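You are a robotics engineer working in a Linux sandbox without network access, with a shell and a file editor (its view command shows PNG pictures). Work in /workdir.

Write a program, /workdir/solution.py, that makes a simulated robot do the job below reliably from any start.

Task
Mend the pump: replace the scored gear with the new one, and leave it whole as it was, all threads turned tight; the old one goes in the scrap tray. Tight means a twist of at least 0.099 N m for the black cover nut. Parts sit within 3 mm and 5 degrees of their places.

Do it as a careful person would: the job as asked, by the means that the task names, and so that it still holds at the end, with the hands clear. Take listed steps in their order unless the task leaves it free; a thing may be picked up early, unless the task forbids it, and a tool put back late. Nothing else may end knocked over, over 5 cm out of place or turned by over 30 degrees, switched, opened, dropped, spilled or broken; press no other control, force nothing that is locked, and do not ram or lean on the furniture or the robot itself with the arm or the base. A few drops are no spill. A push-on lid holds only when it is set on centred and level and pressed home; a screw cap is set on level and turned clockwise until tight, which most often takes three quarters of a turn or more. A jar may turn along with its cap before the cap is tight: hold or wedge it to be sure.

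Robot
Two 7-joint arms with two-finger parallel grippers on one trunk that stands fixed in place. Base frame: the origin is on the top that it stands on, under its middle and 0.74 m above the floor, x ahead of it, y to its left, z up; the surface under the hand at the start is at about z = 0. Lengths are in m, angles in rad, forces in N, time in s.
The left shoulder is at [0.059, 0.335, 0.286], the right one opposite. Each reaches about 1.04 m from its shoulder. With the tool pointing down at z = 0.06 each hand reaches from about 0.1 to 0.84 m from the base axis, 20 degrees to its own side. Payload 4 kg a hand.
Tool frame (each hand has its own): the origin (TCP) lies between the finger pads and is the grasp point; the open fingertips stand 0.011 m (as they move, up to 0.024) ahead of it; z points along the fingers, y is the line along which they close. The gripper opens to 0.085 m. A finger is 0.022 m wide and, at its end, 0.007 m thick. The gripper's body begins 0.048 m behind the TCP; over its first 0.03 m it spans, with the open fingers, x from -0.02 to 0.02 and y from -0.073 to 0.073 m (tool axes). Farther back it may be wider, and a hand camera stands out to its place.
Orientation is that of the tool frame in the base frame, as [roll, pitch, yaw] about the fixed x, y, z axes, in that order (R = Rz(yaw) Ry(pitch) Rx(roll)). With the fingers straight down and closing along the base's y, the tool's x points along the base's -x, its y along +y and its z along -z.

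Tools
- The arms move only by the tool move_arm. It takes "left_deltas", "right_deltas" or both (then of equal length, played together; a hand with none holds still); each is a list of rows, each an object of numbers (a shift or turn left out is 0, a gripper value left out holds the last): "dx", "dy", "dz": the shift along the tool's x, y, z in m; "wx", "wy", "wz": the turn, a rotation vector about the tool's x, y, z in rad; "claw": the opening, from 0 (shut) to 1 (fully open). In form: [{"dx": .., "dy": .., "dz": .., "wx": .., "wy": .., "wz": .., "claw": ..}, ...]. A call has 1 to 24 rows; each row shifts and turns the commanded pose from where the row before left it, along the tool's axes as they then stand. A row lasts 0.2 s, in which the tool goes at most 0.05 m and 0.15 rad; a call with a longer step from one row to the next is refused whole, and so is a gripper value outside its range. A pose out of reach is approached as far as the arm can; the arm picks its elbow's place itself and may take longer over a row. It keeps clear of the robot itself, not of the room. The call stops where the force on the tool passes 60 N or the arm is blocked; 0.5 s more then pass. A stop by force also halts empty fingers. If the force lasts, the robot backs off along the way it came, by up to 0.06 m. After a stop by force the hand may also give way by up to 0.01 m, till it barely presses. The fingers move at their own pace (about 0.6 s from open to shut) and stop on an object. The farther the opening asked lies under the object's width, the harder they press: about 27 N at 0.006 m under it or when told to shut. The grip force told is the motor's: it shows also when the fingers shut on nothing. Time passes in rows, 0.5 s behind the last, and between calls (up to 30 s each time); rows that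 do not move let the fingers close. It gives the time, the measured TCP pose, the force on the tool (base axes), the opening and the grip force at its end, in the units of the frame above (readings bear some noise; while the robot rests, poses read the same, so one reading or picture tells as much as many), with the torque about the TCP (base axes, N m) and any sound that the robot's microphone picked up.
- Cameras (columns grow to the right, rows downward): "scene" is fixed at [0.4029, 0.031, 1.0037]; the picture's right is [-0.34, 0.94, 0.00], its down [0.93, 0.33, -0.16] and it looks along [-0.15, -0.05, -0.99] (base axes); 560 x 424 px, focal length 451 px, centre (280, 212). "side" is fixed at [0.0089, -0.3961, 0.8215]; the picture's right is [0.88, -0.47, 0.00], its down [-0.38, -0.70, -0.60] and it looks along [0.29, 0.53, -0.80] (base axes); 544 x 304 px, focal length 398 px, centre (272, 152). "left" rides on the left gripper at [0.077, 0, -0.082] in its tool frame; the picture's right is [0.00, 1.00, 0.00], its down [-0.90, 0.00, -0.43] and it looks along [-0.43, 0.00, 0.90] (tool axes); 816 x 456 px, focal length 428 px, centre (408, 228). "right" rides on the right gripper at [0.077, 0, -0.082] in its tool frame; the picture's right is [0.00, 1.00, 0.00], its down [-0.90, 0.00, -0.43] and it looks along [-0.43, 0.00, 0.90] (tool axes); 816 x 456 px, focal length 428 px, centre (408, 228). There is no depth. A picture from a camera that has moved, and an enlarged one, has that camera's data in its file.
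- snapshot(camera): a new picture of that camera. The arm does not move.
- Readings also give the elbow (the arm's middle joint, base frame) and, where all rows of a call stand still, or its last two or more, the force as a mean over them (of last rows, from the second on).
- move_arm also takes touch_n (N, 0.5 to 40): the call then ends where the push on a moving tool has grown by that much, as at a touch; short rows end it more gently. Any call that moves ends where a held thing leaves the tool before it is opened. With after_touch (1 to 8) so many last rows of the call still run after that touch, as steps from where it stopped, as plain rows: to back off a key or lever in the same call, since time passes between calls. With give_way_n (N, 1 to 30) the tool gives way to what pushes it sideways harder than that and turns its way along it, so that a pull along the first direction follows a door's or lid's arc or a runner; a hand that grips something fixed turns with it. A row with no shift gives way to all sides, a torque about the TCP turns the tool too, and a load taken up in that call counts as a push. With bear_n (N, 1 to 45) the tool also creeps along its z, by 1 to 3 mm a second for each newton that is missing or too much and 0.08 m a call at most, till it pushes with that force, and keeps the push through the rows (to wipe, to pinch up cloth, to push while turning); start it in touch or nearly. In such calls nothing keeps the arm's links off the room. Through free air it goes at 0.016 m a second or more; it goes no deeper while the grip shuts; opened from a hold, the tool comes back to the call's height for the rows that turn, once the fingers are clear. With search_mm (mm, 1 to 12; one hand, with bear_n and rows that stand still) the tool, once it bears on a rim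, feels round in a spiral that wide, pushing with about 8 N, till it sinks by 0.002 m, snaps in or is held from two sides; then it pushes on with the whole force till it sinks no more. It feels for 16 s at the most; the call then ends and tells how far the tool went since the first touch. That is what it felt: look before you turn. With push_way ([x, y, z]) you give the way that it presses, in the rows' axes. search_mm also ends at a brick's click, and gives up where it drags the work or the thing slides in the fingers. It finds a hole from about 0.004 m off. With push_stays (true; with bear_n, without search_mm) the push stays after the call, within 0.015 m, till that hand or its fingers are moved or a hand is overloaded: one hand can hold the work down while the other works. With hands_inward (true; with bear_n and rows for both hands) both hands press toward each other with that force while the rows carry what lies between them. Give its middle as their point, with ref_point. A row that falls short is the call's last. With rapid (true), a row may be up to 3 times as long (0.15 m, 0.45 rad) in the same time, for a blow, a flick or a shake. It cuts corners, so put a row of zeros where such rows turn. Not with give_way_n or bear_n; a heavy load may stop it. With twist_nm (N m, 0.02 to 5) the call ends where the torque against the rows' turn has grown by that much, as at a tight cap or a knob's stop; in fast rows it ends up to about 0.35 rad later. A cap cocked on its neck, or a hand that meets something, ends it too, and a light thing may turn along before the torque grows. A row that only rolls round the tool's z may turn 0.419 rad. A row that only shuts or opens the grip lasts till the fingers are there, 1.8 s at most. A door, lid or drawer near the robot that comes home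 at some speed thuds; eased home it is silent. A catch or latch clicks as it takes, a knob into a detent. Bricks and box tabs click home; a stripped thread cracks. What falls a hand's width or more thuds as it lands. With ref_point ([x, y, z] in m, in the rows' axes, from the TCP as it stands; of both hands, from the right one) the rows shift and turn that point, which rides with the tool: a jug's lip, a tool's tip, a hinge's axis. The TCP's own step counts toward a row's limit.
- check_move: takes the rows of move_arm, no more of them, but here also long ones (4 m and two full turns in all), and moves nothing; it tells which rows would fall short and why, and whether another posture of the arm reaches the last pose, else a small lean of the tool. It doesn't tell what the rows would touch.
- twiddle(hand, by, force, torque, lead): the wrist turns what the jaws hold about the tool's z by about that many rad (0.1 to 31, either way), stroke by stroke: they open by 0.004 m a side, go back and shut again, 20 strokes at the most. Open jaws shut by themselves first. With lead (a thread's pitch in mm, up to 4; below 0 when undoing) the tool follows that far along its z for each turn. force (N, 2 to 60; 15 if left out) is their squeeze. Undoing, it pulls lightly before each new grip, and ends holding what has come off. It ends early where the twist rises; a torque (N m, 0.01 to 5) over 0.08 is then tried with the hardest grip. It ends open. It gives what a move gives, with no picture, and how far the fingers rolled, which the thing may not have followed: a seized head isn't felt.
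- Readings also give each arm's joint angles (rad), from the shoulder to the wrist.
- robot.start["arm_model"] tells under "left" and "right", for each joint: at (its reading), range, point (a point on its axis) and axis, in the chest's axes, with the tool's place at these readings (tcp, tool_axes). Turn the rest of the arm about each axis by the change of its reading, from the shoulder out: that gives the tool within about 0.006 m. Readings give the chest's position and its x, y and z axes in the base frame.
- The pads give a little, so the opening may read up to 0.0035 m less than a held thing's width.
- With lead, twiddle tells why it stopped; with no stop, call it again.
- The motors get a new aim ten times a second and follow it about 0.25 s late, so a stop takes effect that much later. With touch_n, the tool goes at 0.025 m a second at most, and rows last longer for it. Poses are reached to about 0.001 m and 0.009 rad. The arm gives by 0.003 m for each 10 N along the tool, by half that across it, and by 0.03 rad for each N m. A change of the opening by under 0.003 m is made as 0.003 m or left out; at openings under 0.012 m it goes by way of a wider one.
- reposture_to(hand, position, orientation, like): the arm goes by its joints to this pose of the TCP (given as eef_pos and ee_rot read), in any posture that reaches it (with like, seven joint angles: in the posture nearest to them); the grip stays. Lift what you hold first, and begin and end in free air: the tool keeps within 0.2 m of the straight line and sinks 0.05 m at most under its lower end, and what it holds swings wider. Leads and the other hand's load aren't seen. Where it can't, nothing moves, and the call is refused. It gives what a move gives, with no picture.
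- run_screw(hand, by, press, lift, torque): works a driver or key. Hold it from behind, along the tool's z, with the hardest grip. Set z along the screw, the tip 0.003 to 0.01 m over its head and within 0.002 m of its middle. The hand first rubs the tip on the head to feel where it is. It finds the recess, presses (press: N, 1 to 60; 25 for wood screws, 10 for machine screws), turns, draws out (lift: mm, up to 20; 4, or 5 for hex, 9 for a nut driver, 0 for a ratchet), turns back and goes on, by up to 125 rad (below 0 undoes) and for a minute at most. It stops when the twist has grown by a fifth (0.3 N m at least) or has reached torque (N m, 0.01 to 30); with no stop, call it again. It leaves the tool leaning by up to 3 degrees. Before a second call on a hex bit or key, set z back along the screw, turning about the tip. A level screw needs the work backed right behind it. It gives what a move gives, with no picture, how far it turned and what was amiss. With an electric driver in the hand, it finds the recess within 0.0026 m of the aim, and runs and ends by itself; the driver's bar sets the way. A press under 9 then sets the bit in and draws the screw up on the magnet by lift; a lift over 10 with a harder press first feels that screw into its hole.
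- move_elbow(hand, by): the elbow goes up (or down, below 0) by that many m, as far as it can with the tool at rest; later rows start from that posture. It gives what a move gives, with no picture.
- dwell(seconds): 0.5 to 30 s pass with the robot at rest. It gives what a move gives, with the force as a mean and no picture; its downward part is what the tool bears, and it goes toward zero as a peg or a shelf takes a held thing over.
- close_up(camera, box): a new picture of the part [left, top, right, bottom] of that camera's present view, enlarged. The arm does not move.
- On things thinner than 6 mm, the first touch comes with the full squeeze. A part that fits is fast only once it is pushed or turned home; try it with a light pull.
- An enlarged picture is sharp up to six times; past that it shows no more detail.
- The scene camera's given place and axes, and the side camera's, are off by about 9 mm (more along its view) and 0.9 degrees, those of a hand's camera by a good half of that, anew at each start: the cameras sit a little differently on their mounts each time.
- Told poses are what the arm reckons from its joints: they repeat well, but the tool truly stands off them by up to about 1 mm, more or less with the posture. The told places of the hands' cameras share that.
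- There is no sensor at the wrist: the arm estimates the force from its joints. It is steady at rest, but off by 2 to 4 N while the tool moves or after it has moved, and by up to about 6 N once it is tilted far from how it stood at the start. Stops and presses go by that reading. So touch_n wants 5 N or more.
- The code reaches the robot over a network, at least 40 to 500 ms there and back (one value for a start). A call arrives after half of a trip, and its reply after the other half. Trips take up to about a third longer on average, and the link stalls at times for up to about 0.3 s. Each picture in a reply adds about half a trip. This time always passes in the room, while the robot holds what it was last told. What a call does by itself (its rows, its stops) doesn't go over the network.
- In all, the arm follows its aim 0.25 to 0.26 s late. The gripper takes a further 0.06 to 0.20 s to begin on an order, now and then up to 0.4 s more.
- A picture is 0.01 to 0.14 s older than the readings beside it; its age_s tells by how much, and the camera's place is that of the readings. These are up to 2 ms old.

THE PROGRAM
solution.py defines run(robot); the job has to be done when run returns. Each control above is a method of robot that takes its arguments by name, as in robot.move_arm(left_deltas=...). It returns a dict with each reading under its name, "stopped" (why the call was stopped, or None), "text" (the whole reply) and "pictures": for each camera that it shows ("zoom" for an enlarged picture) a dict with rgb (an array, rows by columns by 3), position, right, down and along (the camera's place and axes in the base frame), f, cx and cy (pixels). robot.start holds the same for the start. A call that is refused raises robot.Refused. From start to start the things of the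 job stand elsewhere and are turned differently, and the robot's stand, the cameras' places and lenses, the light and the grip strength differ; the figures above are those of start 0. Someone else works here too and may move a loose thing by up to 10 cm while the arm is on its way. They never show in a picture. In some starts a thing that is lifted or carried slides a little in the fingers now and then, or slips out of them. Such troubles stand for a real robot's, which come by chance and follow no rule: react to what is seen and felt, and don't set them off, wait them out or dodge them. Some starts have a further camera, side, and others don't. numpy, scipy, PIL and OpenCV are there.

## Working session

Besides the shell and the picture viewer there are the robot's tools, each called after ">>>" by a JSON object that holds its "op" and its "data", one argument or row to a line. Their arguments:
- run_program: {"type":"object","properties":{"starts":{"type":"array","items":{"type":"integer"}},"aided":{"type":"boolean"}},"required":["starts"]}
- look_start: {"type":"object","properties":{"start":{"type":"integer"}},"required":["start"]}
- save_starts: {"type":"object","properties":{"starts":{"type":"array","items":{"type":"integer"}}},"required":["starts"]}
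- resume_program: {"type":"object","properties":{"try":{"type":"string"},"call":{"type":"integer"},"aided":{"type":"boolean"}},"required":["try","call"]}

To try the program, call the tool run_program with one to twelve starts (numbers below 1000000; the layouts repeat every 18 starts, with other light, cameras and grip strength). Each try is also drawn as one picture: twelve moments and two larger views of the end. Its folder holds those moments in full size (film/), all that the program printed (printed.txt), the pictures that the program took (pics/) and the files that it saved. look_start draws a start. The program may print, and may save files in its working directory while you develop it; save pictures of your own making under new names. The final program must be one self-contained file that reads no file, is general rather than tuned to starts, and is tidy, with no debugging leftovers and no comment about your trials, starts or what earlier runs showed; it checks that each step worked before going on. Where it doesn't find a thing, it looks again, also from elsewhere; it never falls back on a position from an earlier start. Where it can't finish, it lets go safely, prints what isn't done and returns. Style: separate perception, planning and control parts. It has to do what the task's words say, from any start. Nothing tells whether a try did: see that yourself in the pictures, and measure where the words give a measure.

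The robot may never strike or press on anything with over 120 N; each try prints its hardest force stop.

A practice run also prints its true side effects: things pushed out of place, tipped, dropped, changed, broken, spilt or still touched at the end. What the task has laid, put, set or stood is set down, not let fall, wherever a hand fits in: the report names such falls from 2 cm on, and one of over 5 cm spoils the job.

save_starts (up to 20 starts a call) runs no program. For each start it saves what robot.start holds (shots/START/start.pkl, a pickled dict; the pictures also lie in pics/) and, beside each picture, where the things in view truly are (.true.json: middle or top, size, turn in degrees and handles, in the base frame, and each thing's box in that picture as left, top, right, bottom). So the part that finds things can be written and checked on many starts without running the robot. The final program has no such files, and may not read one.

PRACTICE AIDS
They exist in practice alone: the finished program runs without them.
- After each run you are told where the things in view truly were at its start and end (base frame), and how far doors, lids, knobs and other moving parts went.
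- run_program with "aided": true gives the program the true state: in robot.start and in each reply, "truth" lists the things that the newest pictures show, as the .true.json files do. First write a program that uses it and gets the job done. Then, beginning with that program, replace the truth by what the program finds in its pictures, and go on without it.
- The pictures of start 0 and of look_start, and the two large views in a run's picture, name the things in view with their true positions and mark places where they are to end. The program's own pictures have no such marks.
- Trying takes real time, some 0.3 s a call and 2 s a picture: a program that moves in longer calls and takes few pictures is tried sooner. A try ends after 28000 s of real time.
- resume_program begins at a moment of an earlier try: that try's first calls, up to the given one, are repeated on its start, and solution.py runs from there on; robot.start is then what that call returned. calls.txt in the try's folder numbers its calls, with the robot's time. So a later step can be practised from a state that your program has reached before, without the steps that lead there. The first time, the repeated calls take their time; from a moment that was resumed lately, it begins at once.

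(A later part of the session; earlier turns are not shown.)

>>> {"op": "run_program", "data": {
  "starts": [61,62,63,64,65,66,67,68],
  "aided": true
}}

```text
start 61: the program crashed; ended at 0 s after 0 calls; force stops 0; side effects: none; picture: runs/028_start61/film.png
truly, at the start (base frame, m): drive gear middle [0.223, -0.11, 0.075], turned -72.0 degrees; new gear middle [0.147, 0.12, 0.037], turned 152.0 degrees; gear cover middle [0.223, -0.085, 0.082], turned -90.0 degrees; black cover nut middle [0.223, -0.038, 0.082], turned -90.0 degrees; black cover nut middle [0.185, -0.132, 0.082], turned -90.0 degrees; black cover nut middle [0.261, -0.132, 0.082], turned -90.0 degrees; scrap tray top [0.245, -0.275, 0.004], turned -87.0 degrees; gear pump leaflet middle [0.528, -0.034, 0.133], turned -90.0 degrees; crane pump handle middle [0.751, -0.281, 0.374], turned to -0.0 degrees (shut 0.0, open 40.0); blue work t-shirt middle [0.194, -0.564, 0.039], its own corners (two of the hem, then the upper outer ends) [[0.075, -0.508, 0.002], [0.15, -0.541, 0.002], [0.175, -0.63, 0.001], [0.126, -0.436, 0.001]], the middle of its top edge [0.313, -0.586, 0.002], 14% lying open; scrap tray middle [0.245, -0.275, 0.015], turned -87.0 degrees; gear pump body middle [0.223, -0.089, 0.051], turned -90.0 degrees; oil pump board middle [0.223, -0.089, 0.011], turned -90.0 degrees
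truly, at the end (base frame, m): drive gear middle [0.223, -0.11, 0.075], turned -72.0 degrees; new gear middle [0.147, 0.12, 0.037], turned 152.0 degrees; gear cover middle [0.223, -0.085, 0.082], turned -90.0 degrees; black cover nut middle [0.223, -0.038, 0.082], turned -90.0 degrees; black cover nut middle [0.185, -0.132, 0.082], turned -90.0 degrees; black cover nut middle [0.261, -0.132, 0.082], turned -90.0 degrees; scrap tray top [0.245, -0.275, 0.004], turned -87.0 degrees; gear pump leaflet middle [0.528, -0.034, 0.133], turned -90.0 degrees; crane pump handle middle [0.751, -0.281, 0.374], turned to -0.0 degrees (shut 0.0, open 40.0); blue work t-shirt middle [0.194, -0.564, 0.039], its own corners (two of the hem, then the upper outer ends) [[0.075, -0.508, 0.002], [0.15, -0.541, 0.002], [0.175, -0.63, 0.001], [0.126, -0.436, 0.001]], the middle of its top edge [0.313, -0.586, 0.002], 14% lying open; scrap tray middle [0.245, -0.275, 0.015], turned -87.0 degrees; gear pump body middle [0.223, -0.089, 0.051], turned -90.0 degrees; oil pump board middle [0.223, -0.089, 0.011], turned -90.0 degrees
truly, parts that move: crane pump handle turns from 0 (shut) to 40 (open) degrees: -0 at the start, -0 to -0 on the way, -0 at the end
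n g
    log('STEP', k, name); NOW[0] = k
    ~~~^^^^^^^^^^^^^^^^^
  File "solution.py", line 1972, in log
    def log(*a): print(CALL[0], '%.0fs' % CALL[1], *a, file=LOG)
                 ~~~~~^^^^^^^^^^^^^^^^^^^^^^^^^^^^^^^^^^^^^^^^^^
TypeError: print() got an unexpected keyword argument 'file'

During handling of the above exception, another exception occurred:

Traceback (most recent call last):
  File "solution.py", line 1956, in run
    job.attempt(steps[0][1])
    ~~~~~~~~~~~^^^^^^^^^^^^^
  File "solution.py", line 2099, in attempt
    except Exception: log('Error', traceback.format_exc()); raise
                      ~~~^^^^^^^^^^^^^^^^^^^^^^^^^^^^^^^^^
  File "solution.py", line 1972, in log
    def log(*a): print(CALL[0], '%.0fs' % CALL[1], *a, file=LOG)
                 ~~~~~^^^^^^^^^^^^^^^^^^^^^^^^^^^^^^^^^^^^^^^^^^
TypeError: print() got an unexpected keyword argument 'file'

During handling of the above exception, another exception occurred:

Traceback (most recent call last):
  File "solution.py", line 2103, in run
    try: _run(Proxy(robot))
         ~~~~^^^^^^^^^^^^^^
  File "solution.py", line 1960, in run
    print(f"Stopped: {why}. Not done: {', '.join(name for name, _ in steps)}.")
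    ~~~~~^^^^^^^^^^^^^^^^^^^^^^^^^^^^^^^^^^^^^^^^^^^^^^^^^^^^^^^^^^^^^^^^^^^^^^
  File "solution.py", line 2107, in print
    def print(*a): log('PRINT', *a)
                   ~~~^^^^^^^^^^^^^
  File "solution.py", line 1972, in log
    def log(*a): print(CALL[0], '%.0fs' % CALL[1], *a, file=LOG)
                 ~~~~~^^^^^^^^^^^^^^^^^^^^^^^^^^^^^^^^^^^^^^^^^^
TypeError: print() got an unexpected keyword argument 'file'

During handling of the above exception, another exception occurred:

Traceback (most recent call last):
  File "solution.py", line 2104, in run
    except Exception: print(traceback.format_exc()[-500:]); log(traceback.format_exc())
                      ~~~~~^^^^^^^^^^^^^^^^^^^^^^^^^^^^^^^
  File "solution.py", line 2107, in print
    def print(*a): log('PRINT', *a)
                   ~~~^^^^^^^^^^^^^
  File "solution.py", line 1972, in log
    def log(*a): print(CALL[0], '%.0fs' % CALL[1], *a, file=LOG)
                 ~~~~~^^^^^^^^^^^^^^^^^^^^^^^^^^^^^^^^^^^^^^^^^^
TypeError: print() got an unexpected keyword argument 'file'

start 62: the program crashed; ended at 0 s after 0 calls; force stops 0; side effects: none; picture: runs/028_start62/film.png
truly, at the start (base frame, m): drive gear middle [0.294, 0.031, 0.075], turned -72.0 degrees; new gear middle [0.238, 0.276, 0.037], turned -78.0 degrees; gear cover middle [0.294, 0.056, 0.082], turned -90.0 degrees; black cover nut middle [0.294, 0.103, 0.082], turned -90.0 degrees; black cover nut middle [0.256, 0.009, 0.082], turned -90.0 degrees; black cover nut middle [0.332, 0.009, 0.082], turned -90.0 degrees; scrap tray top [0.305, -0.183, 0.004], turned -53.0 degrees; gear pump leaflet middle [0.599, 0.108, 0.133], turned -90.0 degrees; gear pump body middle [0.294, 0.052, 0.051], turned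 -90.0 degrees; gear board middle [0.296, 0.245, 0.007], turned -90.0 degrees; scrap tray middle [0.305, -0.183, 0.015], turned -53.0 degrees; oil pump board middle [0.294, 0.052, 0.011], turned -90.0 degrees; crane pump handle middle [0.822, -0.14, 0.374], turned to -0.0 degrees (shut 0.0, open 40.0); blue work t-shirt middle [0.265, -0.423, 0.039], its own corners (two of the hem, then the upper outer ends) [[0.145, -0.367, 0.002], [0.22, -0.399, 0.002], [0.245, -0.489, 0.001], [0.197, -0.295, 0.001]], the middle of its top edge [0.384, -0.445, 0.002], 14% lying open
truly, at the end (base frame, m): drive gear middle [0.294, 0.031, 0.075], turned -72.0 degrees; new gear middle [0.238, 0.276, 0.037], turned -78.0 degrees; gear cover middle [0.294, 0.056, 0.082], turned -90.0 degrees; black cover nut middle [0.294, 0.103, 0.082], turned -90.0 degrees; black cover nut middle [0.256, 0.009, 0.082], turned -90.0 degrees; black cover nut middle [0.332, 0.009, 0.082], turned -90.0 degrees; scrap tray top [0.305, -0.183, 0.004], turned -53.0 degrees; gear pump leaflet middle [0.599, 0.108, 0.133], turned -90.0 degrees; gear pump body middle [0.294, 0.052, 0.051], turned -90.0 degrees; gear board middle [0.296, 0.245, 0.007], turned -90.0 degrees; scrap tray middle [0.305, -0.183, 0.015], turned -53.0 degrees; oil pump board middle [0.294, 0.052, 0.011], turned -90.0 degrees; crane pump handle middle [0.822, -0.14, 0.374], turned to -0.0 degrees (shut 0.0, open 40.0); blue work t-shirt middle [0.265, -0.423, 0.039], its own corners (two of the hem, then the upper outer ends) [[0.145, -0.367, 0.002], [0.22, -0.399, 0.002], [0.245, -0.489, 0.001], [0.197, -0.295, 0.001]], the middle of its top edge [0.384, -0.445, 0.002], 14% lying open
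truly, parts that move: crane pump handle turns from 0 (shut) to 40 (open) degrees: -0 at the start, -0 to -0 on the way, -0 at the end
n g
    log('STEP', k, name); NOW[0] = k
    ~~~^^^^^^^^^^^^^^^^^
  File "solution.py", line 1972, in log
    def log(*a): print(CALL[0], '%.0fs' % CALL[1], *a, file=LOG)
                 ~~~~~^^^^^^^^^^^^^^^^^^^^^^^^^^^^^^^^^^^^^^^^^^
TypeError: print() got an unexpected keyword argument 'file'

During handling of the above exception, another exception occurred:

Traceback (most recent call last):
  File "solution.py", line 1956, in run
    job.attempt(steps[0][1])
    ~~~~~~~~~~~^^^^^^^^^^^^^
  File "solution.py", line 2099, in attempt
    except Exception: log('Error', traceback.format_exc()); raise
                      ~~~^^^^^^^^^^^^^^^^^^^^^^^^^^^^^^^^^
  File "solution.py", line 1972, in log
    def log(*a): print(CALL[0], '%.0fs' % CALL[1], *a, file=LOG)
                 ~~~~~^^^^^^^^^^^^^^^^^^^^^^^^^^^^^^^^^^^^^^^^^^
TypeError: print() got an unexpected keyword argument 'file'

During handling of the above exception, another exception occurred:

Traceback (most recent call last):
  File "solution.py", line 2103, in run
    try: _run(Proxy(robot))
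         ~~~~^^^^^^^^^^^^^^
  File "solution.py", line 1960, in run
    print(f"Stopped: {why}. Not done: {', '.join(name for name, _ in steps)}.")
    ~~~~~^^^^^^^^^^^^^^^^^^^^^^^^^^^^^^^^^^^^^^^^^^^^^^^^^^^^^^^^^^^^^^^^^^^^^^
  File "solution.py", line 2107, in print
    def print(*a): log('PRINT', *a)
                   ~~~^^^^^^^^^^^^^
  File "solution.py", line 1972, in log
    def log(*a): print(CALL[0], '%.0fs' % CALL[1], *a, file=LOG)
                 ~~~~~^^^^^^^^^^^^^^^^^^^^^^^^^^^^^^^^^^^^^^^^^^
TypeError: print() got an unexpected keyword argument 'file'

During handling of the above exception, another exception occurred:

Traceback (most recent call last):
  File "solution.py", line 2104, in run
    except Exception: print(traceback.format_exc()[-500:]); log(traceback.format_exc())
                      ~~~~~^^^^^^^^^^^^^^^^^^^^^^^^^^^^^^^
  File "solution.py", line 2107, in print
    def print(*a): log('PRINT', *a)
                   ~~~^^^^^^^^^^^^^
  File "solution.py", line 1972, in log
    def log(*a): print(CALL[0], '%.0fs' % CALL[1], *a, file=LOG)
                 ~~~~~^^^^^^^^^^^^^^^^^^^^^^^^^^^^^^^^^^^^^^^^^^
TypeError: print() got an unexpected keyword argument 'file'

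start 63: the program crashed; ended at 0 s after 0 calls; force stops 0; side effects: none; picture: runs/028_start63/film.png
truly, at the start (base frame, m): drive gear middle [0.294, 0.031, 0.075], turned -72.0 degrees; new gear middle [0.201, 0.216, 0.037], turned -170.0 degrees; gear cover middle [0.294, 0.056, 0.082], turned -90.0 degrees; black cover nut middle [0.294, 0.103, 0.082], turned -90.0 degrees; black cover nut middle [0.256, 0.009, 0.082], turned -90.0 degrees; black cover nut middle [0.332, 0.009, 0.082], turned -90.0 degrees; scrap tray top [0.31, -0.158, 0.004], turned -83.0 degrees; gear pump body middle [0.294, 0.052, 0.051], turned -90.0 degrees; scrap tray middle [0.31, -0.158, 0.015], turned -83.0 degrees; gear board middle [0.29, 0.243, 0.007], turned -87.0 degrees; oil pump board middle [0.294, 0.052, 0.011], turned -90.0 degrees; gear pump leaflet middle [0.601, 0.11, 0.133], turned -89.0 degrees; crane pump handle middle [0.822, -0.14, 0.374], turned to -0.0 degrees (shut 0.0, open 40.0); blue work t-shirt middle [0.265, -0.423, 0.039], its own corners (two of the hem, then the upper outer ends) [[0.145, -0.367, 0.002], [0.22, -0.399, 0.002], [0.245, -0.489, 0.001], [0.197, -0.295, 0.001]], the middle of its top edge [0.384, -0.445, 0.002], 14% lying open
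truly, at the end (base frame, m): drive gear middle [0.294, 0.031, 0.075], turned -72.0 degrees; new gear middle [0.201, 0.216, 0.037], turned -170.0 degrees; gear cover middle [0.294, 0.056, 0.082], turned -90.0 degrees; black cover nut middle [0.294, 0.103, 0.082], turned -90.0 degrees; black cover nut middle [0.256, 0.009, 0.082], turned -90.0 degrees; black cover nut middle [0.332, 0.009, 0.082], turned -90.0 degrees; scrap tray top [0.31, -0.158, 0.004], turned -83.0 degrees; gear pump body middle [0.294, 0.052, 0.051], turned -90.0 degrees; scrap tray middle [0.31, -0.158, 0.015], turned -83.0 degrees; gear board middle [0.29, 0.243, 0.007], turned -87.0 degrees; oil pump board middle [0.294, 0.052, 0.011], turned -90.0 degrees; gear pump leaflet middle [0.601, 0.11, 0.133], turned -89.0 degrees; crane pump handle middle [0.822, -0.14, 0.374], turned to -0.0 degrees (shut 0.0, open 40.0); blue work t-shirt middle [0.265, -0.423, 0.039], its own corners (two of the hem, then the upper outer ends) [[0.145, -0.367, 0.002], [0.22, -0.399, 0.002], [0.245, -0.489, 0.001], [0.197, -0.295, 0.001]], the middle of its top edge [0.384, -0.445, 0.002], 14% lying open
truly, parts that move: crane pump handle turns from 0 (shut) to 40 (open) degrees: -0 at the start, -0 to -0 on the way, -0 at the end
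n g
    log('STEP', k, name); NOW[0] = k
    ~~~^^^^^^^^^^^^^^^^^
  File "solution.py", line 1972, in log
    def log(*a): print(CALL[0], '%.0fs' % CALL[1], *a, file=LOG)
                 ~~~~~^^^^^^^^^^^^^^^^^^^^^^^^^^^^^^^^^^^^^^^^^^
TypeError: print() got an unexpected keyword argument 'file'

During handling of the above exception, another exception occurred:

Traceback (most recent call last):
  File "solution.py", line 1956, in run
    job.attempt(steps[0][1])
    ~~~~~~~~~~~^^^^^^^^^^^^^
  File "solution.py", line 2099, in attempt
    except Exception: log('Error', traceback.format_exc()); raise
                      ~~~^^^^^^^^^^^^^^^^^^^^^^^^^^^^^^^^^
  File "solution.py", line 1972, in log
    def log(*a): print(CALL[0], '%.0fs' % CALL[1], *a, file=LOG)
                 ~~~~~^^^^^^^^^^^^^^^^^^^^^^^^^^^^^^^^^^^^^^^^^^
TypeError: print() got an unexpected keyword argument 'file'

During handling of the above exception, another exception occurred:

Traceback (most recent call last):
  File "solution.py", line 2103, in run
    try: _run(Proxy(robot))
         ~~~~^^^^^^^^^^^^^^
  File "solution.py", line 1960, in run
    print(f"Stopped: {why}. Not done: {', '.join(name for name, _ in steps)}.")
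    ~~~~~^^^^^^^^^^^^^^^^^^^^^^^^^^^^^^^^^^^^^^^^^^^^^^^^^^^^^^^^^^^^^^^^^^^^^^
  File "solution.py", line 2107, in print
    def print(*a): log('PRINT', *a)
                   ~~~^^^^^^^^^^^^^
  File "solution.py", line 1972, in log
    def log(*a): print(CALL[0], '%.0fs' % CALL[1], *a, file=LOG)
                 ~~~~~^^^^^^^^^^^^^^^^^^^^^^^^^^^^^^^^^^^^^^^^^^
TypeError: print() got an unexpected keyword argument 'file'

During handling of the above exception, another exception occurred:

Traceback (most recent call last):
  File "solution.py", line 2104, in run
    except Exception: print(traceback.format_exc()[-500:]); log(traceback.format_exc())
                      ~~~~~^^^^^^^^^^^^^^^^^^^^^^^^^^^^^^^
  File "solution.py", line 2107, in print
    def print(*a): log('PRINT', *a)
                   ~~~^^^^^^^^^^^^^
  File "solution.py", line 1972, in log
    def log(*a): print(CALL[0], '%.0fs' % CALL[1], *a, file=LOG)
                 ~~~~~^^^^^^^^^^^^^^^^^^^^^^^^^^^^^^^^^^^^^^^^^^
TypeError: print() got an unexpected keyword argument 'file'

start 64: the program crashed; ended at 0 s after 0 calls; force stops 0; side effects: none; picture: runs/028_start64/film.png
truly, at the start (base frame, m): drive gear middle [0.294, -0.039, 0.075], turned -72.0 degrees; new gear middle [0.239, 0.145, 0.037], turned -49.0 degrees; gear cover middle [0.294, -0.015, 0.082], turned -90.0 degrees; black cover nut middle [0.294, 0.033, 0.082], turned -90.0 degrees; black cover nut middle [0.256, -0.061, 0.082], turned -90.0 degrees; black cover nut middle [0.332, -0.061, 0.082], turned -90.0 degrees; scrap tray top [0.315, -0.231, 0.004], turned -82.0 degrees; gear pump body middle [0.294, -0.018, 0.051], turned -90.0 degrees; gear pump leaflet middle [0.599, 0.037, 0.133],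 turned -90.0 degrees; gear board middle [0.29, 0.172, 0.007], turned -85.0 degrees; oil pump board middle [0.294, -0.018, 0.011], turned -90.0 degrees; scrap tray middle [0.315, -0.231, 0.015], turned -82.0 degrees; blue work t-shirt middle [0.264, -0.494, 0.039], its own corners (two of the hem, then the upper outer ends) [[0.145, -0.437, 0.002], [0.22, -0.47, 0.002], [0.245, -0.56, 0.001], [0.197, -0.366, 0.001]], the middle of its top edge [0.384, -0.516, 0.002], 14% lying open; crane pump handle middle [0.822, -0.211, 0.374], turned to -0.0 degrees (shut 0.0, open 40.0)
truly, at the end (base frame, m): drive gear middle [0.294, -0.039, 0.075], turned -72.0 degrees; new gear middle [0.239, 0.145, 0.037], turned -49.0 degrees; gear cover middle [0.294, -0.015, 0.082], turned -90.0 degrees; black cover nut middle [0.294, 0.033, 0.082], turned -90.0 degrees; black cover nut middle [0.256, -0.061, 0.082], turned -90.0 degrees; black cover nut middle [0.332, -0.061, 0.082], turned -90.0 degrees; scrap tray top [0.315, -0.231, 0.004], turned -82.0 degrees; gear pump body middle [0.294, -0.018, 0.051], turned -90.0 degrees; gear pump leaflet middle [0.599, 0.037, 0.133], turned -90.0 degrees; gear board middle [0.29, 0.172, 0.007], turned -85.0 degrees; oil pump board middle [0.294, -0.018, 0.011], turned -90.0 degrees; scrap tray middle [0.315, -0.231, 0.015], turned -82.0 degrees; blue work t-shirt middle [0.264, -0.494, 0.039], its own corners (two of the hem, then the upper outer ends) [[0.145, -0.437, 0.002], [0.22, -0.47, 0.002], [0.245, -0.56, 0.001], [0.197, -0.366, 0.001]], the middle of its top edge [0.384, -0.516, 0.002], 14% lying open; crane pump handle middle [0.822, -0.211, 0.374], turned to -0.0 degrees (shut 0.0, open 40.0)
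truly, parts that move: crane pump handle turns from 0 (shut) to 40 (open) degrees: -0 at the start, -0 to -0 on the way, -0 at the end
n g
    log('STEP', k, name); NOW[0] = k
    ~~~^^^^^^^^^^^^^^^^^
  File "solution.py", line 1972, in log
    def log(*a): print(CALL[0], '%.0fs' % CALL[1], *a, file=LOG)
                 ~~~~~^^^^^^^^^^^^^^^^^^^^^^^^^^^^^^^^^^^^^^^^^^
TypeError: print() got an unexpected keyword argument 'file'

During handling of the above exception, another exception occurred:

Traceback (most recent call last):
  File "solution.py", line 1956, in run
    job.attempt(steps[0][1])
    ~~~~~~~~~~~^^^^^^^^^^^^^
  File "solution.py", line 2099, in attempt
    except Exception: log('Error', traceback.format_exc()); raise
                      ~~~^^^^^^^^^^^^^^^^^^^^^^^^^^^^^^^^^
  File "solution.py", line 1972, in log
    def log(*a): print(CALL[0], '%.0fs' % CALL[1], *a, file=LOG)
                 ~~~~~^^^^^^^^^^^^^^^^^^^^^^^^^^^^^^^^^^^^^^^^^^
TypeError: print() got an unexpected keyword argument 'file'

During handling of the above exception, another exception occurred:

Traceback (most recent call last):
  File "solution.py", line 2103, in run
    try: _run(Proxy(robot))
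         ~~~~^^^^^^^^^^^^^^
  File "solution.py", line 1960, in run
    print(f"Stopped: {why}. Not done: {', '.join(name for name, _ in steps)}.")
    ~~~~~^^^^^^^^^^^^^^^^^^^^^^^^^^^^^^^^^^^^^^^^^^^^^^^^^^^^^^^^^^^^^^^^^^^^^^
  File "solution.py", line 2107, in print
    def print(*a): log('PRINT', *a)
                   ~~~^^^^^^^^^^^^^
  File "solution.py", line 1972, in log
    def log(*a): print(CALL[0], '%.0fs' % CALL[1], *a, file=LOG)
                 ~~~~~^^^^^^^^^^^^^^^^^^^^^^^^^^^^^^^^^^^^^^^^^^
TypeError: print() got an unexpected keyword argument 'file'

During handling of the above exception, another exception occurred:

Traceback (most recent call last):
  File "solution.py", line 2104, in run
    except Exception: print(traceback.format_exc()[-500:]); log(traceback.format_exc())
                      ~~~~~^^^^^^^^^^^^^^^^^^^^^^^^^^^^^^^
  File "solution.py", line 2107, in print
    def print(*a): log('PRINT', *a)
                   ~~~^^^^^^^^^^^^^
  File "solution.py", line 1972, in log
    def log(*a): print(CALL[0], '%.0fs' % CALL[1], *a, file=LOG)
                 ~~~~~^^^^^^^^^^^^^^^^^^^^^^^^^^^^^^^^^^^^^^^^^^
TypeError: print() got an unexpected keyword argument 'file'

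start 65: the program crashed; ended at 0 s after 0 calls; force stops 0; side effects: none; picture: runs/028_start65/film.png
truly, at the start (base frame, m): drive gear middle [0.223, -0.11, 0.075], turned -72.0 degrees; new gear middle [0.153, 0.145, 0.037], turned 159.0 degrees; gear cover middle [0.223, -0.085, 0.082], turned -90.0 degrees; black cover nut middle [0.223, -0.038, 0.082], turned -90.0 degrees; black cover nut middle [0.185, -0.132, 0.082], turned -90.0 degrees; black cover nut middle [0.261, -0.132, 0.082], turned -90.0 degrees; scrap tray top [0.279, -0.312, 0.004], turned -56.0 degrees; gear pump leaflet middle [0.528, -0.034, 0.133], turned -90.0 degrees; blue work t-shirt middle [0.194, -0.564, 0.039], its own corners (two of the hem, then the upper outer ends) [[0.075, -0.508, 0.002], [0.15, -0.541, 0.002], [0.175, -0.63, 0.001], [0.126, -0.436, 0.001]], the middle of its top edge [0.313, -0.586, 0.002], 14% lying open; gear pump body middle [0.223, -0.089, 0.051], turned -90.0 degrees; scrap tray middle [0.279, -0.312, 0.015], turned -56.0 degrees; oil pump board middle [0.223, -0.089, 0.011], turned -90.0 degrees
truly, at the end (base frame, m): drive gear middle [0.223, -0.11, 0.075], turned -72.0 degrees; new gear middle [0.153, 0.145, 0.037], turned 159.0 degrees; gear cover middle [0.223, -0.085, 0.082], turned -90.0 degrees; black cover nut middle [0.223, -0.038, 0.082], turned -90.0 degrees; black cover nut middle [0.185, -0.132, 0.082], turned -90.0 degrees; black cover nut middle [0.261, -0.132, 0.082], turned -90.0 degrees; scrap tray top [0.279, -0.312, 0.004], turned -56.0 degrees; gear pump leaflet middle [0.528, -0.034, 0.133], turned -90.0 degrees; blue work t-shirt middle [0.194, -0.564, 0.039], its own corners (two of the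 hem, then the upper outer ends) [[0.075, -0.508, 0.002], [0.15, -0.541, 0.002], [0.175, -0.63, 0.001], [0.126, -0.436, 0.001]], the middle of its top edge [0.313, -0.586, 0.002], 14% lying open; gear pump body middle [0.223, -0.089, 0.051], turned -90.0 degrees; scrap tray middle [0.279, -0.312, 0.015], turned -56.0 degrees; oil pump board middle [0.223, -0.089, 0.011], turned -90.0 degrees
n g
    log('STEP', k, name); NOW[0] = k
    ~~~^^^^^^^^^^^^^^^^^
  File "solution.py", line 1972, in log
    def log(*a): print(CALL[0], '%.0fs' % CALL[1], *a, file=LOG)
                 ~~~~~^^^^^^^^^^^^^^^^^^^^^^^^^^^^^^^^^^^^^^^^^^
TypeError: print() got an unexpected keyword argument 'file'

During handling of the above exception, another exception occurred:

Traceback (most recent call last):
  File "solution.py", line 1956, in run
    job.attempt(steps[0][1])
    ~~~~~~~~~~~^^^^^^^^^^^^^
  File "solution.py", line 2099, in attempt
    except Exception: log('Error', traceback.format_exc()); raise
                      ~~~^^^^^^^^^^^^^^^^^^^^^^^^^^^^^^^^^
  File "solution.py", line 1972, in log
    def log(*a): print(CALL[0], '%.0fs' % CALL[1], *a, file=LOG)
                 ~~~~~^^^^^^^^^^^^^^^^^^^^^^^^^^^^^^^^^^^^^^^^^^
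TypeError: print() got an unexpected keyword argument 'file'

During handling of the above exception, another exception occurred:

Traceback (most recent call last):
  File "solution.py", line 2103, in run
    try: _run(Proxy(robot))
         ~~~~^^^^^^^^^^^^^^
  File "solution.py", line 1960, in run
    print(f"Stopped: {why}. Not done: {', '.join(name for name, _ in steps)}.")
    ~~~~~^^^^^^^^^^^^^^^^^^^^^^^^^^^^^^^^^^^^^^^^^^^^^^^^^^^^^^^^^^^^^^^^^^^^^^
  File "solution.py", line 2107, in print
    def print(*a): log('PRINT', *a)
                   ~~~^^^^^^^^^^^^^
  File "solution.py", line 1972, in log
    def log(*a): print(CALL[0], '%.0fs' % CALL[1], *a, file=LOG)
                 ~~~~~^^^^^^^^^^^^^^^^^^^^^^^^^^^^^^^^^^^^^^^^^^
TypeError: print() got an unexpected keyword argument 'file'

During handling of the above exception, another exception occurred:

Traceback (most recent call last):
  File "solution.py", line 2104, in run
    except Exception: print(traceback.format_exc()[-500:]); log(traceback.format_exc())
                      ~~~~~^^^^^^^^^^^^^^^^^^^^^^^^^^^^^^^
  File "solution.py", line 2107, in print
    def print(*a): log('PRINT', *a)
                   ~~~^^^^^^^^^^^^^
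  File "solution.py", line 1972, in log
    def log(*a): print(CALL[0], '%.0fs' % CALL[1], *a, file=LOG)
                 ~~~~~^^^^^^^^^^^^^^^^^^^^^^^^^^^^^^^^^^^^^^^^^^
TypeError: print() got an unexpected keyword argument 'file'

start 66: the program crashed; ended at 0 s after 0 calls; force stops 0; side effects: none; picture: runs/028_start66/film.png
truly, at the start (base frame, m): drive gear middle [0.294, 0.031, 0.075], turned -72.0 degrees; new gear middle [0.229, 0.235, 0.037], turned -164.0 degrees; gear cover middle [0.294, 0.056, 0.082], turned -90.0 degrees; black cover nut middle [0.294, 0.103, 0.082], turned -90.0 degrees; black cover nut middle [0.256, 0.009, 0.082], turned -90.0 degrees; black cover nut middle [0.332, 0.009, 0.082], turned -90.0 degrees; scrap tray top [0.314, -0.147, 0.004], turned -79.0 degrees; scrap tray middle [0.314, -0.147, 0.015], turned -79.0 degrees; gear pump body middle [0.294, 0.052, 0.051], turned -90.0 degrees; gear pump leaflet middle [0.599, 0.108, 0.133], turned -90.0 degrees; oil pump board middle [0.294, 0.052, 0.011], turned -90.0 degrees; gear board middle [0.296, 0.245, 0.007], turned -90.0 degrees; crane pump handle middle [0.822, -0.14, 0.374], turned to -0.0 degrees (shut 0.0, open 40.0); blue work t-shirt middle [0.265, -0.423, 0.039], its own corners (two of the hem, then the upper outer ends) [[0.145, -0.367, 0.002], [0.22, -0.399, 0.002], [0.245, -0.489, 0.001], [0.197, -0.295, 0.001]], the middle of its top edge [0.384, -0.445, 0.002], 14% lying open
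truly, at the end (base frame, m): drive gear middle [0.294, 0.031, 0.075], turned -72.0 degrees; new gear middle [0.229, 0.235, 0.037], turned -164.0 degrees; gear cover middle [0.294, 0.056, 0.082], turned -90.0 degrees; black cover nut middle [0.294, 0.103, 0.082], turned -90.0 degrees; black cover nut middle [0.256, 0.009, 0.082], turned -90.0 degrees; black cover nut middle [0.332, 0.009, 0.082], turned -90.0 degrees; scrap tray top [0.314, -0.147, 0.004], turned -79.0 degrees; scrap tray middle [0.314, -0.147, 0.015], turned -79.0 degrees; gear pump body middle [0.294, 0.052, 0.051], turned -90.0 degrees; gear pump leaflet middle [0.599, 0.108, 0.133], turned -90.0 degrees; oil pump board middle [0.294, 0.052, 0.011], turned -90.0 degrees; gear board middle [0.296, 0.245, 0.007], turned -90.0 degrees; crane pump handle middle [0.822, -0.14, 0.374], turned to -0.0 degrees (shut 0.0, open 40.0); blue work t-shirt middle [0.265, -0.423, 0.039], its own corners (two of the hem, then the upper outer ends) [[0.145, -0.367, 0.002], [0.22, -0.399, 0.002], [0.245, -0.489, 0.001], [0.197, -0.295, 0.001]], the middle of its top edge [0.384, -0.445, 0.002], 14% lying open
truly, parts that move: crane pump handle turns from 0 (shut) to 40 (open) degrees: -0 at the start, -0 to -0 on the way, -0 at the end
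n g
    log('STEP', k, name); NOW[0] = k
    ~~~^^^^^^^^^^^^^^^^^
  File "solution.py", line 1972, in log
    def log(*a): print(CALL[0], '%.0fs' % CALL[1], *a, file=LOG)
                 ~~~~~^^^^^^^^^^^^^^^^^^^^^^^^^^^^^^^^^^^^^^^^^^
TypeError: print() got an unexpected keyword argument 'file'

During handling of the above exception, another exception occurred:

Traceback (most recent call last):
  File "solution.py", line 1956, in run
    job.attempt(steps[0][1])
    ~~~~~~~~~~~^^^^^^^^^^^^^
  File "solution.py", line 2099, in attempt
    except Exception: log('Error', traceback.format_exc()); raise
                      ~~~^^^^^^^^^^^^^^^^^^^^^^^^^^^^^^^^^
  File "solution.py", line 1972, in log
    def log(*a): print(CALL[0], '%.0fs' % CALL[1], *a, file=LOG)
                 ~~~~~^^^^^^^^^^^^^^^^^^^^^^^^^^^^^^^^^^^^^^^^^^
TypeError: print() got an unexpected keyword argument 'file'

During handling of the above exception, another exception occurred:

Traceback (most recent call last):
  File "solution.py", line 2103, in run
    try: _run(Proxy(robot))
         ~~~~^^^^^^^^^^^^^^
  File "solution.py", line 1960, in run
    print(f"Stopped: {why}. Not done: {', '.join(name for name, _ in steps)}.")
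    ~~~~~^^^^^^^^^^^^^^^^^^^^^^^^^^^^^^^^^^^^^^^^^^^^^^^^^^^^^^^^^^^^^^^^^^^^^^
  File "solution.py", line 2107, in print
    def print(*a): log('PRINT', *a)
                   ~~~^^^^^^^^^^^^^
  File "solution.py", line 1972, in log
    def log(*a): print(CALL[0], '%.0fs' % CALL[1], *a, file=LOG)
                 ~~~~~^^^^^^^^^^^^^^^^^^^^^^^^^^^^^^^^^^^^^^^^^^
TypeError: print() got an unexpected keyword argument 'file'

During handling of the above exception, another exception occurred:

Traceback (most recent call last):
  File "solution.py", line 2104, in run
    except Exception: print(traceback.format_exc()[-500:]); log(traceback.format_exc())
                      ~~~~~^^^^^^^^^^^^^^^^^^^^^^^^^^^^^^^
  File "solution.py", line 2107, in print
    def print(*a): log('PRINT', *a)
                   ~~~^^^^^^^^^^^^^
  File "solution.py", line 1972, in log
    def log(*a): print(CALL[0], '%.0fs' % CALL[1], *a, file=LOG)
                 ~~~~~^^^^^^^^^^^^^^^^^^^^^^^^^^^^^^^^^^^^^^^^^^
TypeError: print() got an unexpected keyword argument 'file'

start 67: the program crashed; ended at 0 s after 0 calls; force stops 0; side effects: none; picture: runs/028_start67/film.png
truly, at the start (base frame, m): drive gear middle [0.294, -0.039, 0.075], turned -72.0 degrees; new gear middle [0.228, 0.188, 0.037], turned -125.0 degrees; gear cover middle [0.294, -0.015, 0.082], turned -90.0 degrees; black cover nut middle [0.294, 0.033, 0.082], turned -90.0 degrees; black cover nut middle [0.256, -0.061, 0.082], turned -90.0 degrees; black cover nut middle [0.332, -0.061, 0.082], turned -90.0 degrees; scrap tray top [0.3, -0.221, 0.004], turned -102.0 degrees; gear pump leaflet middle [0.599, 0.037, 0.133], turned -90.0 degrees; gear pump body middle [0.294, -0.018, 0.051],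 turned -90.0 degrees; gear board middle [0.296, 0.175, 0.007], turned -90.0 degrees; scrap tray middle [0.3, -0.221, 0.015], turned -102.0 degrees; blue work t-shirt middle [0.264, -0.494, 0.039], its own corners (two of the hem, then the upper outer ends) [[0.145, -0.437, 0.002], [0.22, -0.47, 0.002], [0.245, -0.56, 0.001], [0.197, -0.366, 0.001]], the middle of its top edge [0.384, -0.516, 0.002], 14% lying open; oil pump board middle [0.294, -0.018, 0.011], turned -90.0 degrees; crane pump handle middle [0.822, -0.211, 0.374], turned to -0.0 degrees (shut 0.0, open 40.0); folded work t-shirt middle [0.516, 0.434, 0.029], turned -89.0 degrees; folded work t-shirt middle [0.508, 0.432, 0.009], turned -91.0 degrees
truly, at the end (base frame, m): drive gear middle [0.294, -0.039, 0.075], turned -72.0 degrees; new gear middle [0.228, 0.188, 0.037], turned -125.0 degrees; gear cover middle [0.294, -0.015, 0.082], turned -90.0 degrees; black cover nut middle [0.294, 0.033, 0.082], turned -90.0 degrees; black cover nut middle [0.256, -0.061, 0.082], turned -90.0 degrees; black cover nut middle [0.332, -0.061, 0.082], turned -90.0 degrees; scrap tray top [0.3, -0.221, 0.004], turned -102.0 degrees; gear pump leaflet middle [0.599, 0.037, 0.133], turned -90.0 degrees; gear pump body middle [0.294, -0.018, 0.051], turned -90.0 degrees; gear board middle [0.296, 0.175, 0.007], turned -90.0 degrees; scrap tray middle [0.3, -0.221, 0.015], turned -102.0 degrees; blue work t-shirt middle [0.264, -0.494, 0.039], its own corners (two of the hem, then the upper outer ends) [[0.145, -0.437, 0.002], [0.22, -0.47, 0.002], [0.245, -0.56, 0.001], [0.197, -0.366, 0.001]], the middle of its top edge [0.384, -0.516, 0.002], 14% lying open; oil pump board middle [0.294, -0.018, 0.011], turned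 -90.0 degrees; crane pump handle middle [0.822, -0.211, 0.374], turned to -0.0 degrees (shut 0.0, open 40.0); folded work t-shirt middle [0.516, 0.434, 0.029], turned -89.0 degrees; folded work t-shirt middle [0.508, 0.432, 0.009], turned -91.0 degrees
truly, parts that move: crane pump handle turns from 0 (shut) to 40 (open) degrees: -0 at the start, -0 to -0 on the way, -0 at the end
n g
    log('STEP', k, name); NOW[0] = k
    ~~~^^^^^^^^^^^^^^^^^
  File "solution.py", line 1972, in log
    def log(*a): print(CALL[0], '%.0fs' % CALL[1], *a, file=LOG)
                 ~~~~~^^^^^^^^^^^^^^^^^^^^^^^^^^^^^^^^^^^^^^^^^^
TypeError: print() got an unexpected keyword argument 'file'

During handling of the above exception, another exception occurred:

Traceback (most recent call last):
  File "solution.py", line 1956, in run
    job.attempt(steps[0][1])
    ~~~~~~~~~~~^^^^^^^^^^^^^
  File "solution.py", line 2099, in attempt
    except Exception: log('Error', traceback.format_exc()); raise
                      ~~~^^^^^^^^^^^^^^^^^^^^^^^^^^^^^^^^^
  File "solution.py", line 1972, in log
    def log(*a): print(CALL[0], '%.0fs' % CALL[1], *a, file=LOG)
                 ~~~~~^^^^^^^^^^^^^^^^^^^^^^^^^^^^^^^^^^^^^^^^^^
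TypeError: print() got an unexpected keyword argument 'file'

During handling of the above exception, another exception occurred:

Traceback (most recent call last):
  File "solution.py", line 2103, in run
    try: _run(Proxy(robot))
         ~~~~^^^^^^^^^^^^^^
  File "solution.py", line 1960, in run
    print(f"Stopped: {why}. Not done: {', '.join(name for name, _ in steps)}.")
    ~~~~~^^^^^^^^^^^^^^^^^^^^^^^^^^^^^^^^^^^^^^^^^^^^^^^^^^^^^^^^^^^^^^^^^^^^^^
  File "solution.py", line 2107, in print
    def print(*a): log('PRINT', *a)
                   ~~~^^^^^^^^^^^^^
  File "solution.py", line 1972, in log
    def log(*a): print(CALL[0], '%.0fs' % CALL[1], *a, file=LOG)
                 ~~~~~^^^^^^^^^^^^^^^^^^^^^^^^^^^^^^^^^^^^^^^^^^
TypeError: print() got an unexpected keyword argument 'file'

During handling of the above exception, another exception occurred:

Traceback (most recent call last):
  File "solution.py", line 2104, in run
    except Exception: print(traceback.format_exc()[-500:]); log(traceback.format_exc())
                      ~~~~~^^^^^^^^^^^^^^^^^^^^^^^^^^^^^^^
  File "solution.py", line 2107, in print
    def print(*a): log('PRINT', *a)
                   ~~~^^^^^^^^^^^^^
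  File "solution.py", line 1972, in log
    def log(*a): print(CALL[0], '%.0fs' % CALL[1], *a, file=LOG)
                 ~~~~~^^^^^^^^^^^^^^^^^^^^^^^^^^^^^^^^^^^^^^^^^^
TypeError: print() got an unexpected keyword argument 'file'

start 68: the program crashed; ended at 0 s after 0 calls; force stops 0; side effects: none; picture: runs/028_start68/film.png
truly, at the start (base frame, m): drive gear middle [0.294, 0.031, 0.075], turned -72.0 degrees; new gear middle [0.227, 0.245, 0.037], turned -129.0 degrees; gear cover middle [0.294, 0.056, 0.082], turned -90.0 degrees; black cover nut middle [0.294, 0.103, 0.082], turned -90.0 degrees; black cover nut middle [0.256, 0.009, 0.082], turned -90.0 degrees; black cover nut middle [0.332, 0.009, 0.082], turned -90.0 degrees; scrap tray top [0.344, -0.15, 0.004], turned -76.0 degrees; scrap tray middle [0.344, -0.15, 0.015], turned -76.0 degrees; gear pump body middle [0.294, 0.052, 0.051], turned -90.0 degrees; gear pump leaflet middle [0.599, 0.108, 0.133], turned -90.0 degrees; gear board middle [0.296, 0.245, 0.007], turned -90.0 degrees; oil pump board middle [0.294, 0.052, 0.011], turned -90.0 degrees; blue work t-shirt middle [0.265, -0.423, 0.039], its own corners (two of the hem, then the upper outer ends) [[0.145, -0.367, 0.002], [0.22, -0.399, 0.002], [0.245, -0.489, 0.001], [0.197, -0.295, 0.001]], the middle of its top edge [0.384, -0.445, 0.002], 14% lying open
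truly, at the end (base frame, m): drive gear middle [0.294, 0.031, 0.075], turned -72.0 degrees; new gear middle [0.227, 0.245, 0.037], turned -129.0 degrees; gear cover middle [0.294, 0.056, 0.082], turned -90.0 degrees; black cover nut middle [0.294, 0.103, 0.082], turned -90.0 degrees; black cover nut middle [0.256, 0.009, 0.082], turned -90.0 degrees; black cover nut middle [0.332, 0.009, 0.082], turned -90.0 degrees; scrap tray top [0.344, -0.15, 0.004], turned -76.0 degrees; scrap tray middle [0.344, -0.15, 0.015], turned -76.0 degrees; gear pump body middle [0.294, 0.052, 0.051], turned -90.0 degrees; gear pump leaflet middle [0.599, 0.108, 0.133], turned -90.0 degrees; gear board middle [0.296, 0.245, 0.007], turned -90.0 degrees; oil pump board middle [0.294, 0.052, 0.011], turned -90.0 degrees; blue work t-shirt middle [0.265, -0.423, 0.039], its own corners (two of the hem, then the upper outer ends) [[0.145, -0.367, 0.002], [0.22, -0.399, 0.002], [0.245, -0.489, 0.001], [0.197, -0.295, 0.001]], the middle of its top edge [0.384, -0.445, 0.002], 14% lying open
n g
    log('STEP', k, name); NOW[0] = k
    ~~~^^^^^^^^^^^^^^^^^
  File "solution.py", line 1972, in log
    def log(*a): print(CALL[0], '%.0fs' % CALL[1], *a, file=LOG)
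                 ~~~~~^^^^^^^^^^^^^^^^^^^^^^^^^^^^^^^^^^^^^^^^^^
TypeError: print() got an unexpected keyword argument 'file'

During handling of the above exception, another exception occurred:

Traceback (most recent call last):
  File "solution.py", line 1956, in run
    job.attempt(steps[0][1])
    ~~~~~~~~~~~^^^^^^^^^^^^^
  File "solution.py", line 2099, in attempt
    except Exception: log('Error', traceback.format_exc()); raise
                      ~~~^^^^^^^^^^^^^^^^^^^^^^^^^^^^^^^^^
  File "solution.py", line 1972, in log
    def log(*a): print(CALL[0], '%.0fs' % CALL[1], *a, file=LOG)
                 ~~~~~^^^^^^^^^^^^^^^^^^^^^^^^^^^^^^^^^^^^^^^^^^
TypeError: print() got an unexpected keyword argument 'file'

During handling of the above exception, another exception occurred:

Traceback (most recent call last):
  File "solution.py", line 2103, in run
    try: _run(Proxy(robot))
         ~~~~^^^^^^^^^^^^^^
  File "solution.py", line 1960, in run
    print(f"Stopped: {why}. Not done: {', '.join(name for name, _ in steps)}.")
    ~~~~~^^^^^^^^^^^^^^^^^^^^^^^^^^^^^^^^^^^^^^^^^^^^^^^^^^^^^^^^^^^^^^^^^^^^^^
  File "solution.py", line 2107, in print
    def print(*a): log('PRINT', *a)
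                   ~~~^^^^^^^^^^^^^
  File "solution.py", line 1972, in log
    def log(*a): print(CALL[0], '%.0fs' % CALL[1], *a, file=LOG)
                 ~~~~~^^^^^^^^^^^^^^^^^^^^^^^^^^^^^^^^^^^^^^^^^^
TypeError: print() got an unexpected keyword argument 'file'

During handling of the above exception, another exception occurred:

Traceback (most recent call last):
  File "solution.py", line 2104, in run
    except Exception: print(traceback.format_exc()[-500:]); log(traceback.format_exc())
                      ~~~~~^^^^^^^^^^^^^^^^^^^^^^^^^^^^^^^
  File "solution.py", line 2107, in print
    def print(*a): log('PRINT', *a)
                   ~~~^^^^^^^^^^^^^
  File "solution.py", line 1972, in log
    def log(*a): print(CALL[0], '%.0fs' % CALL[1], *a, file=LOG)
                 ~~~~~^^^^^^^^^^^^^^^^^^^^^^^^^^^^^^^^^^^^^^^^^^
TypeError: print() got an unexpected keyword argument 'file'
```

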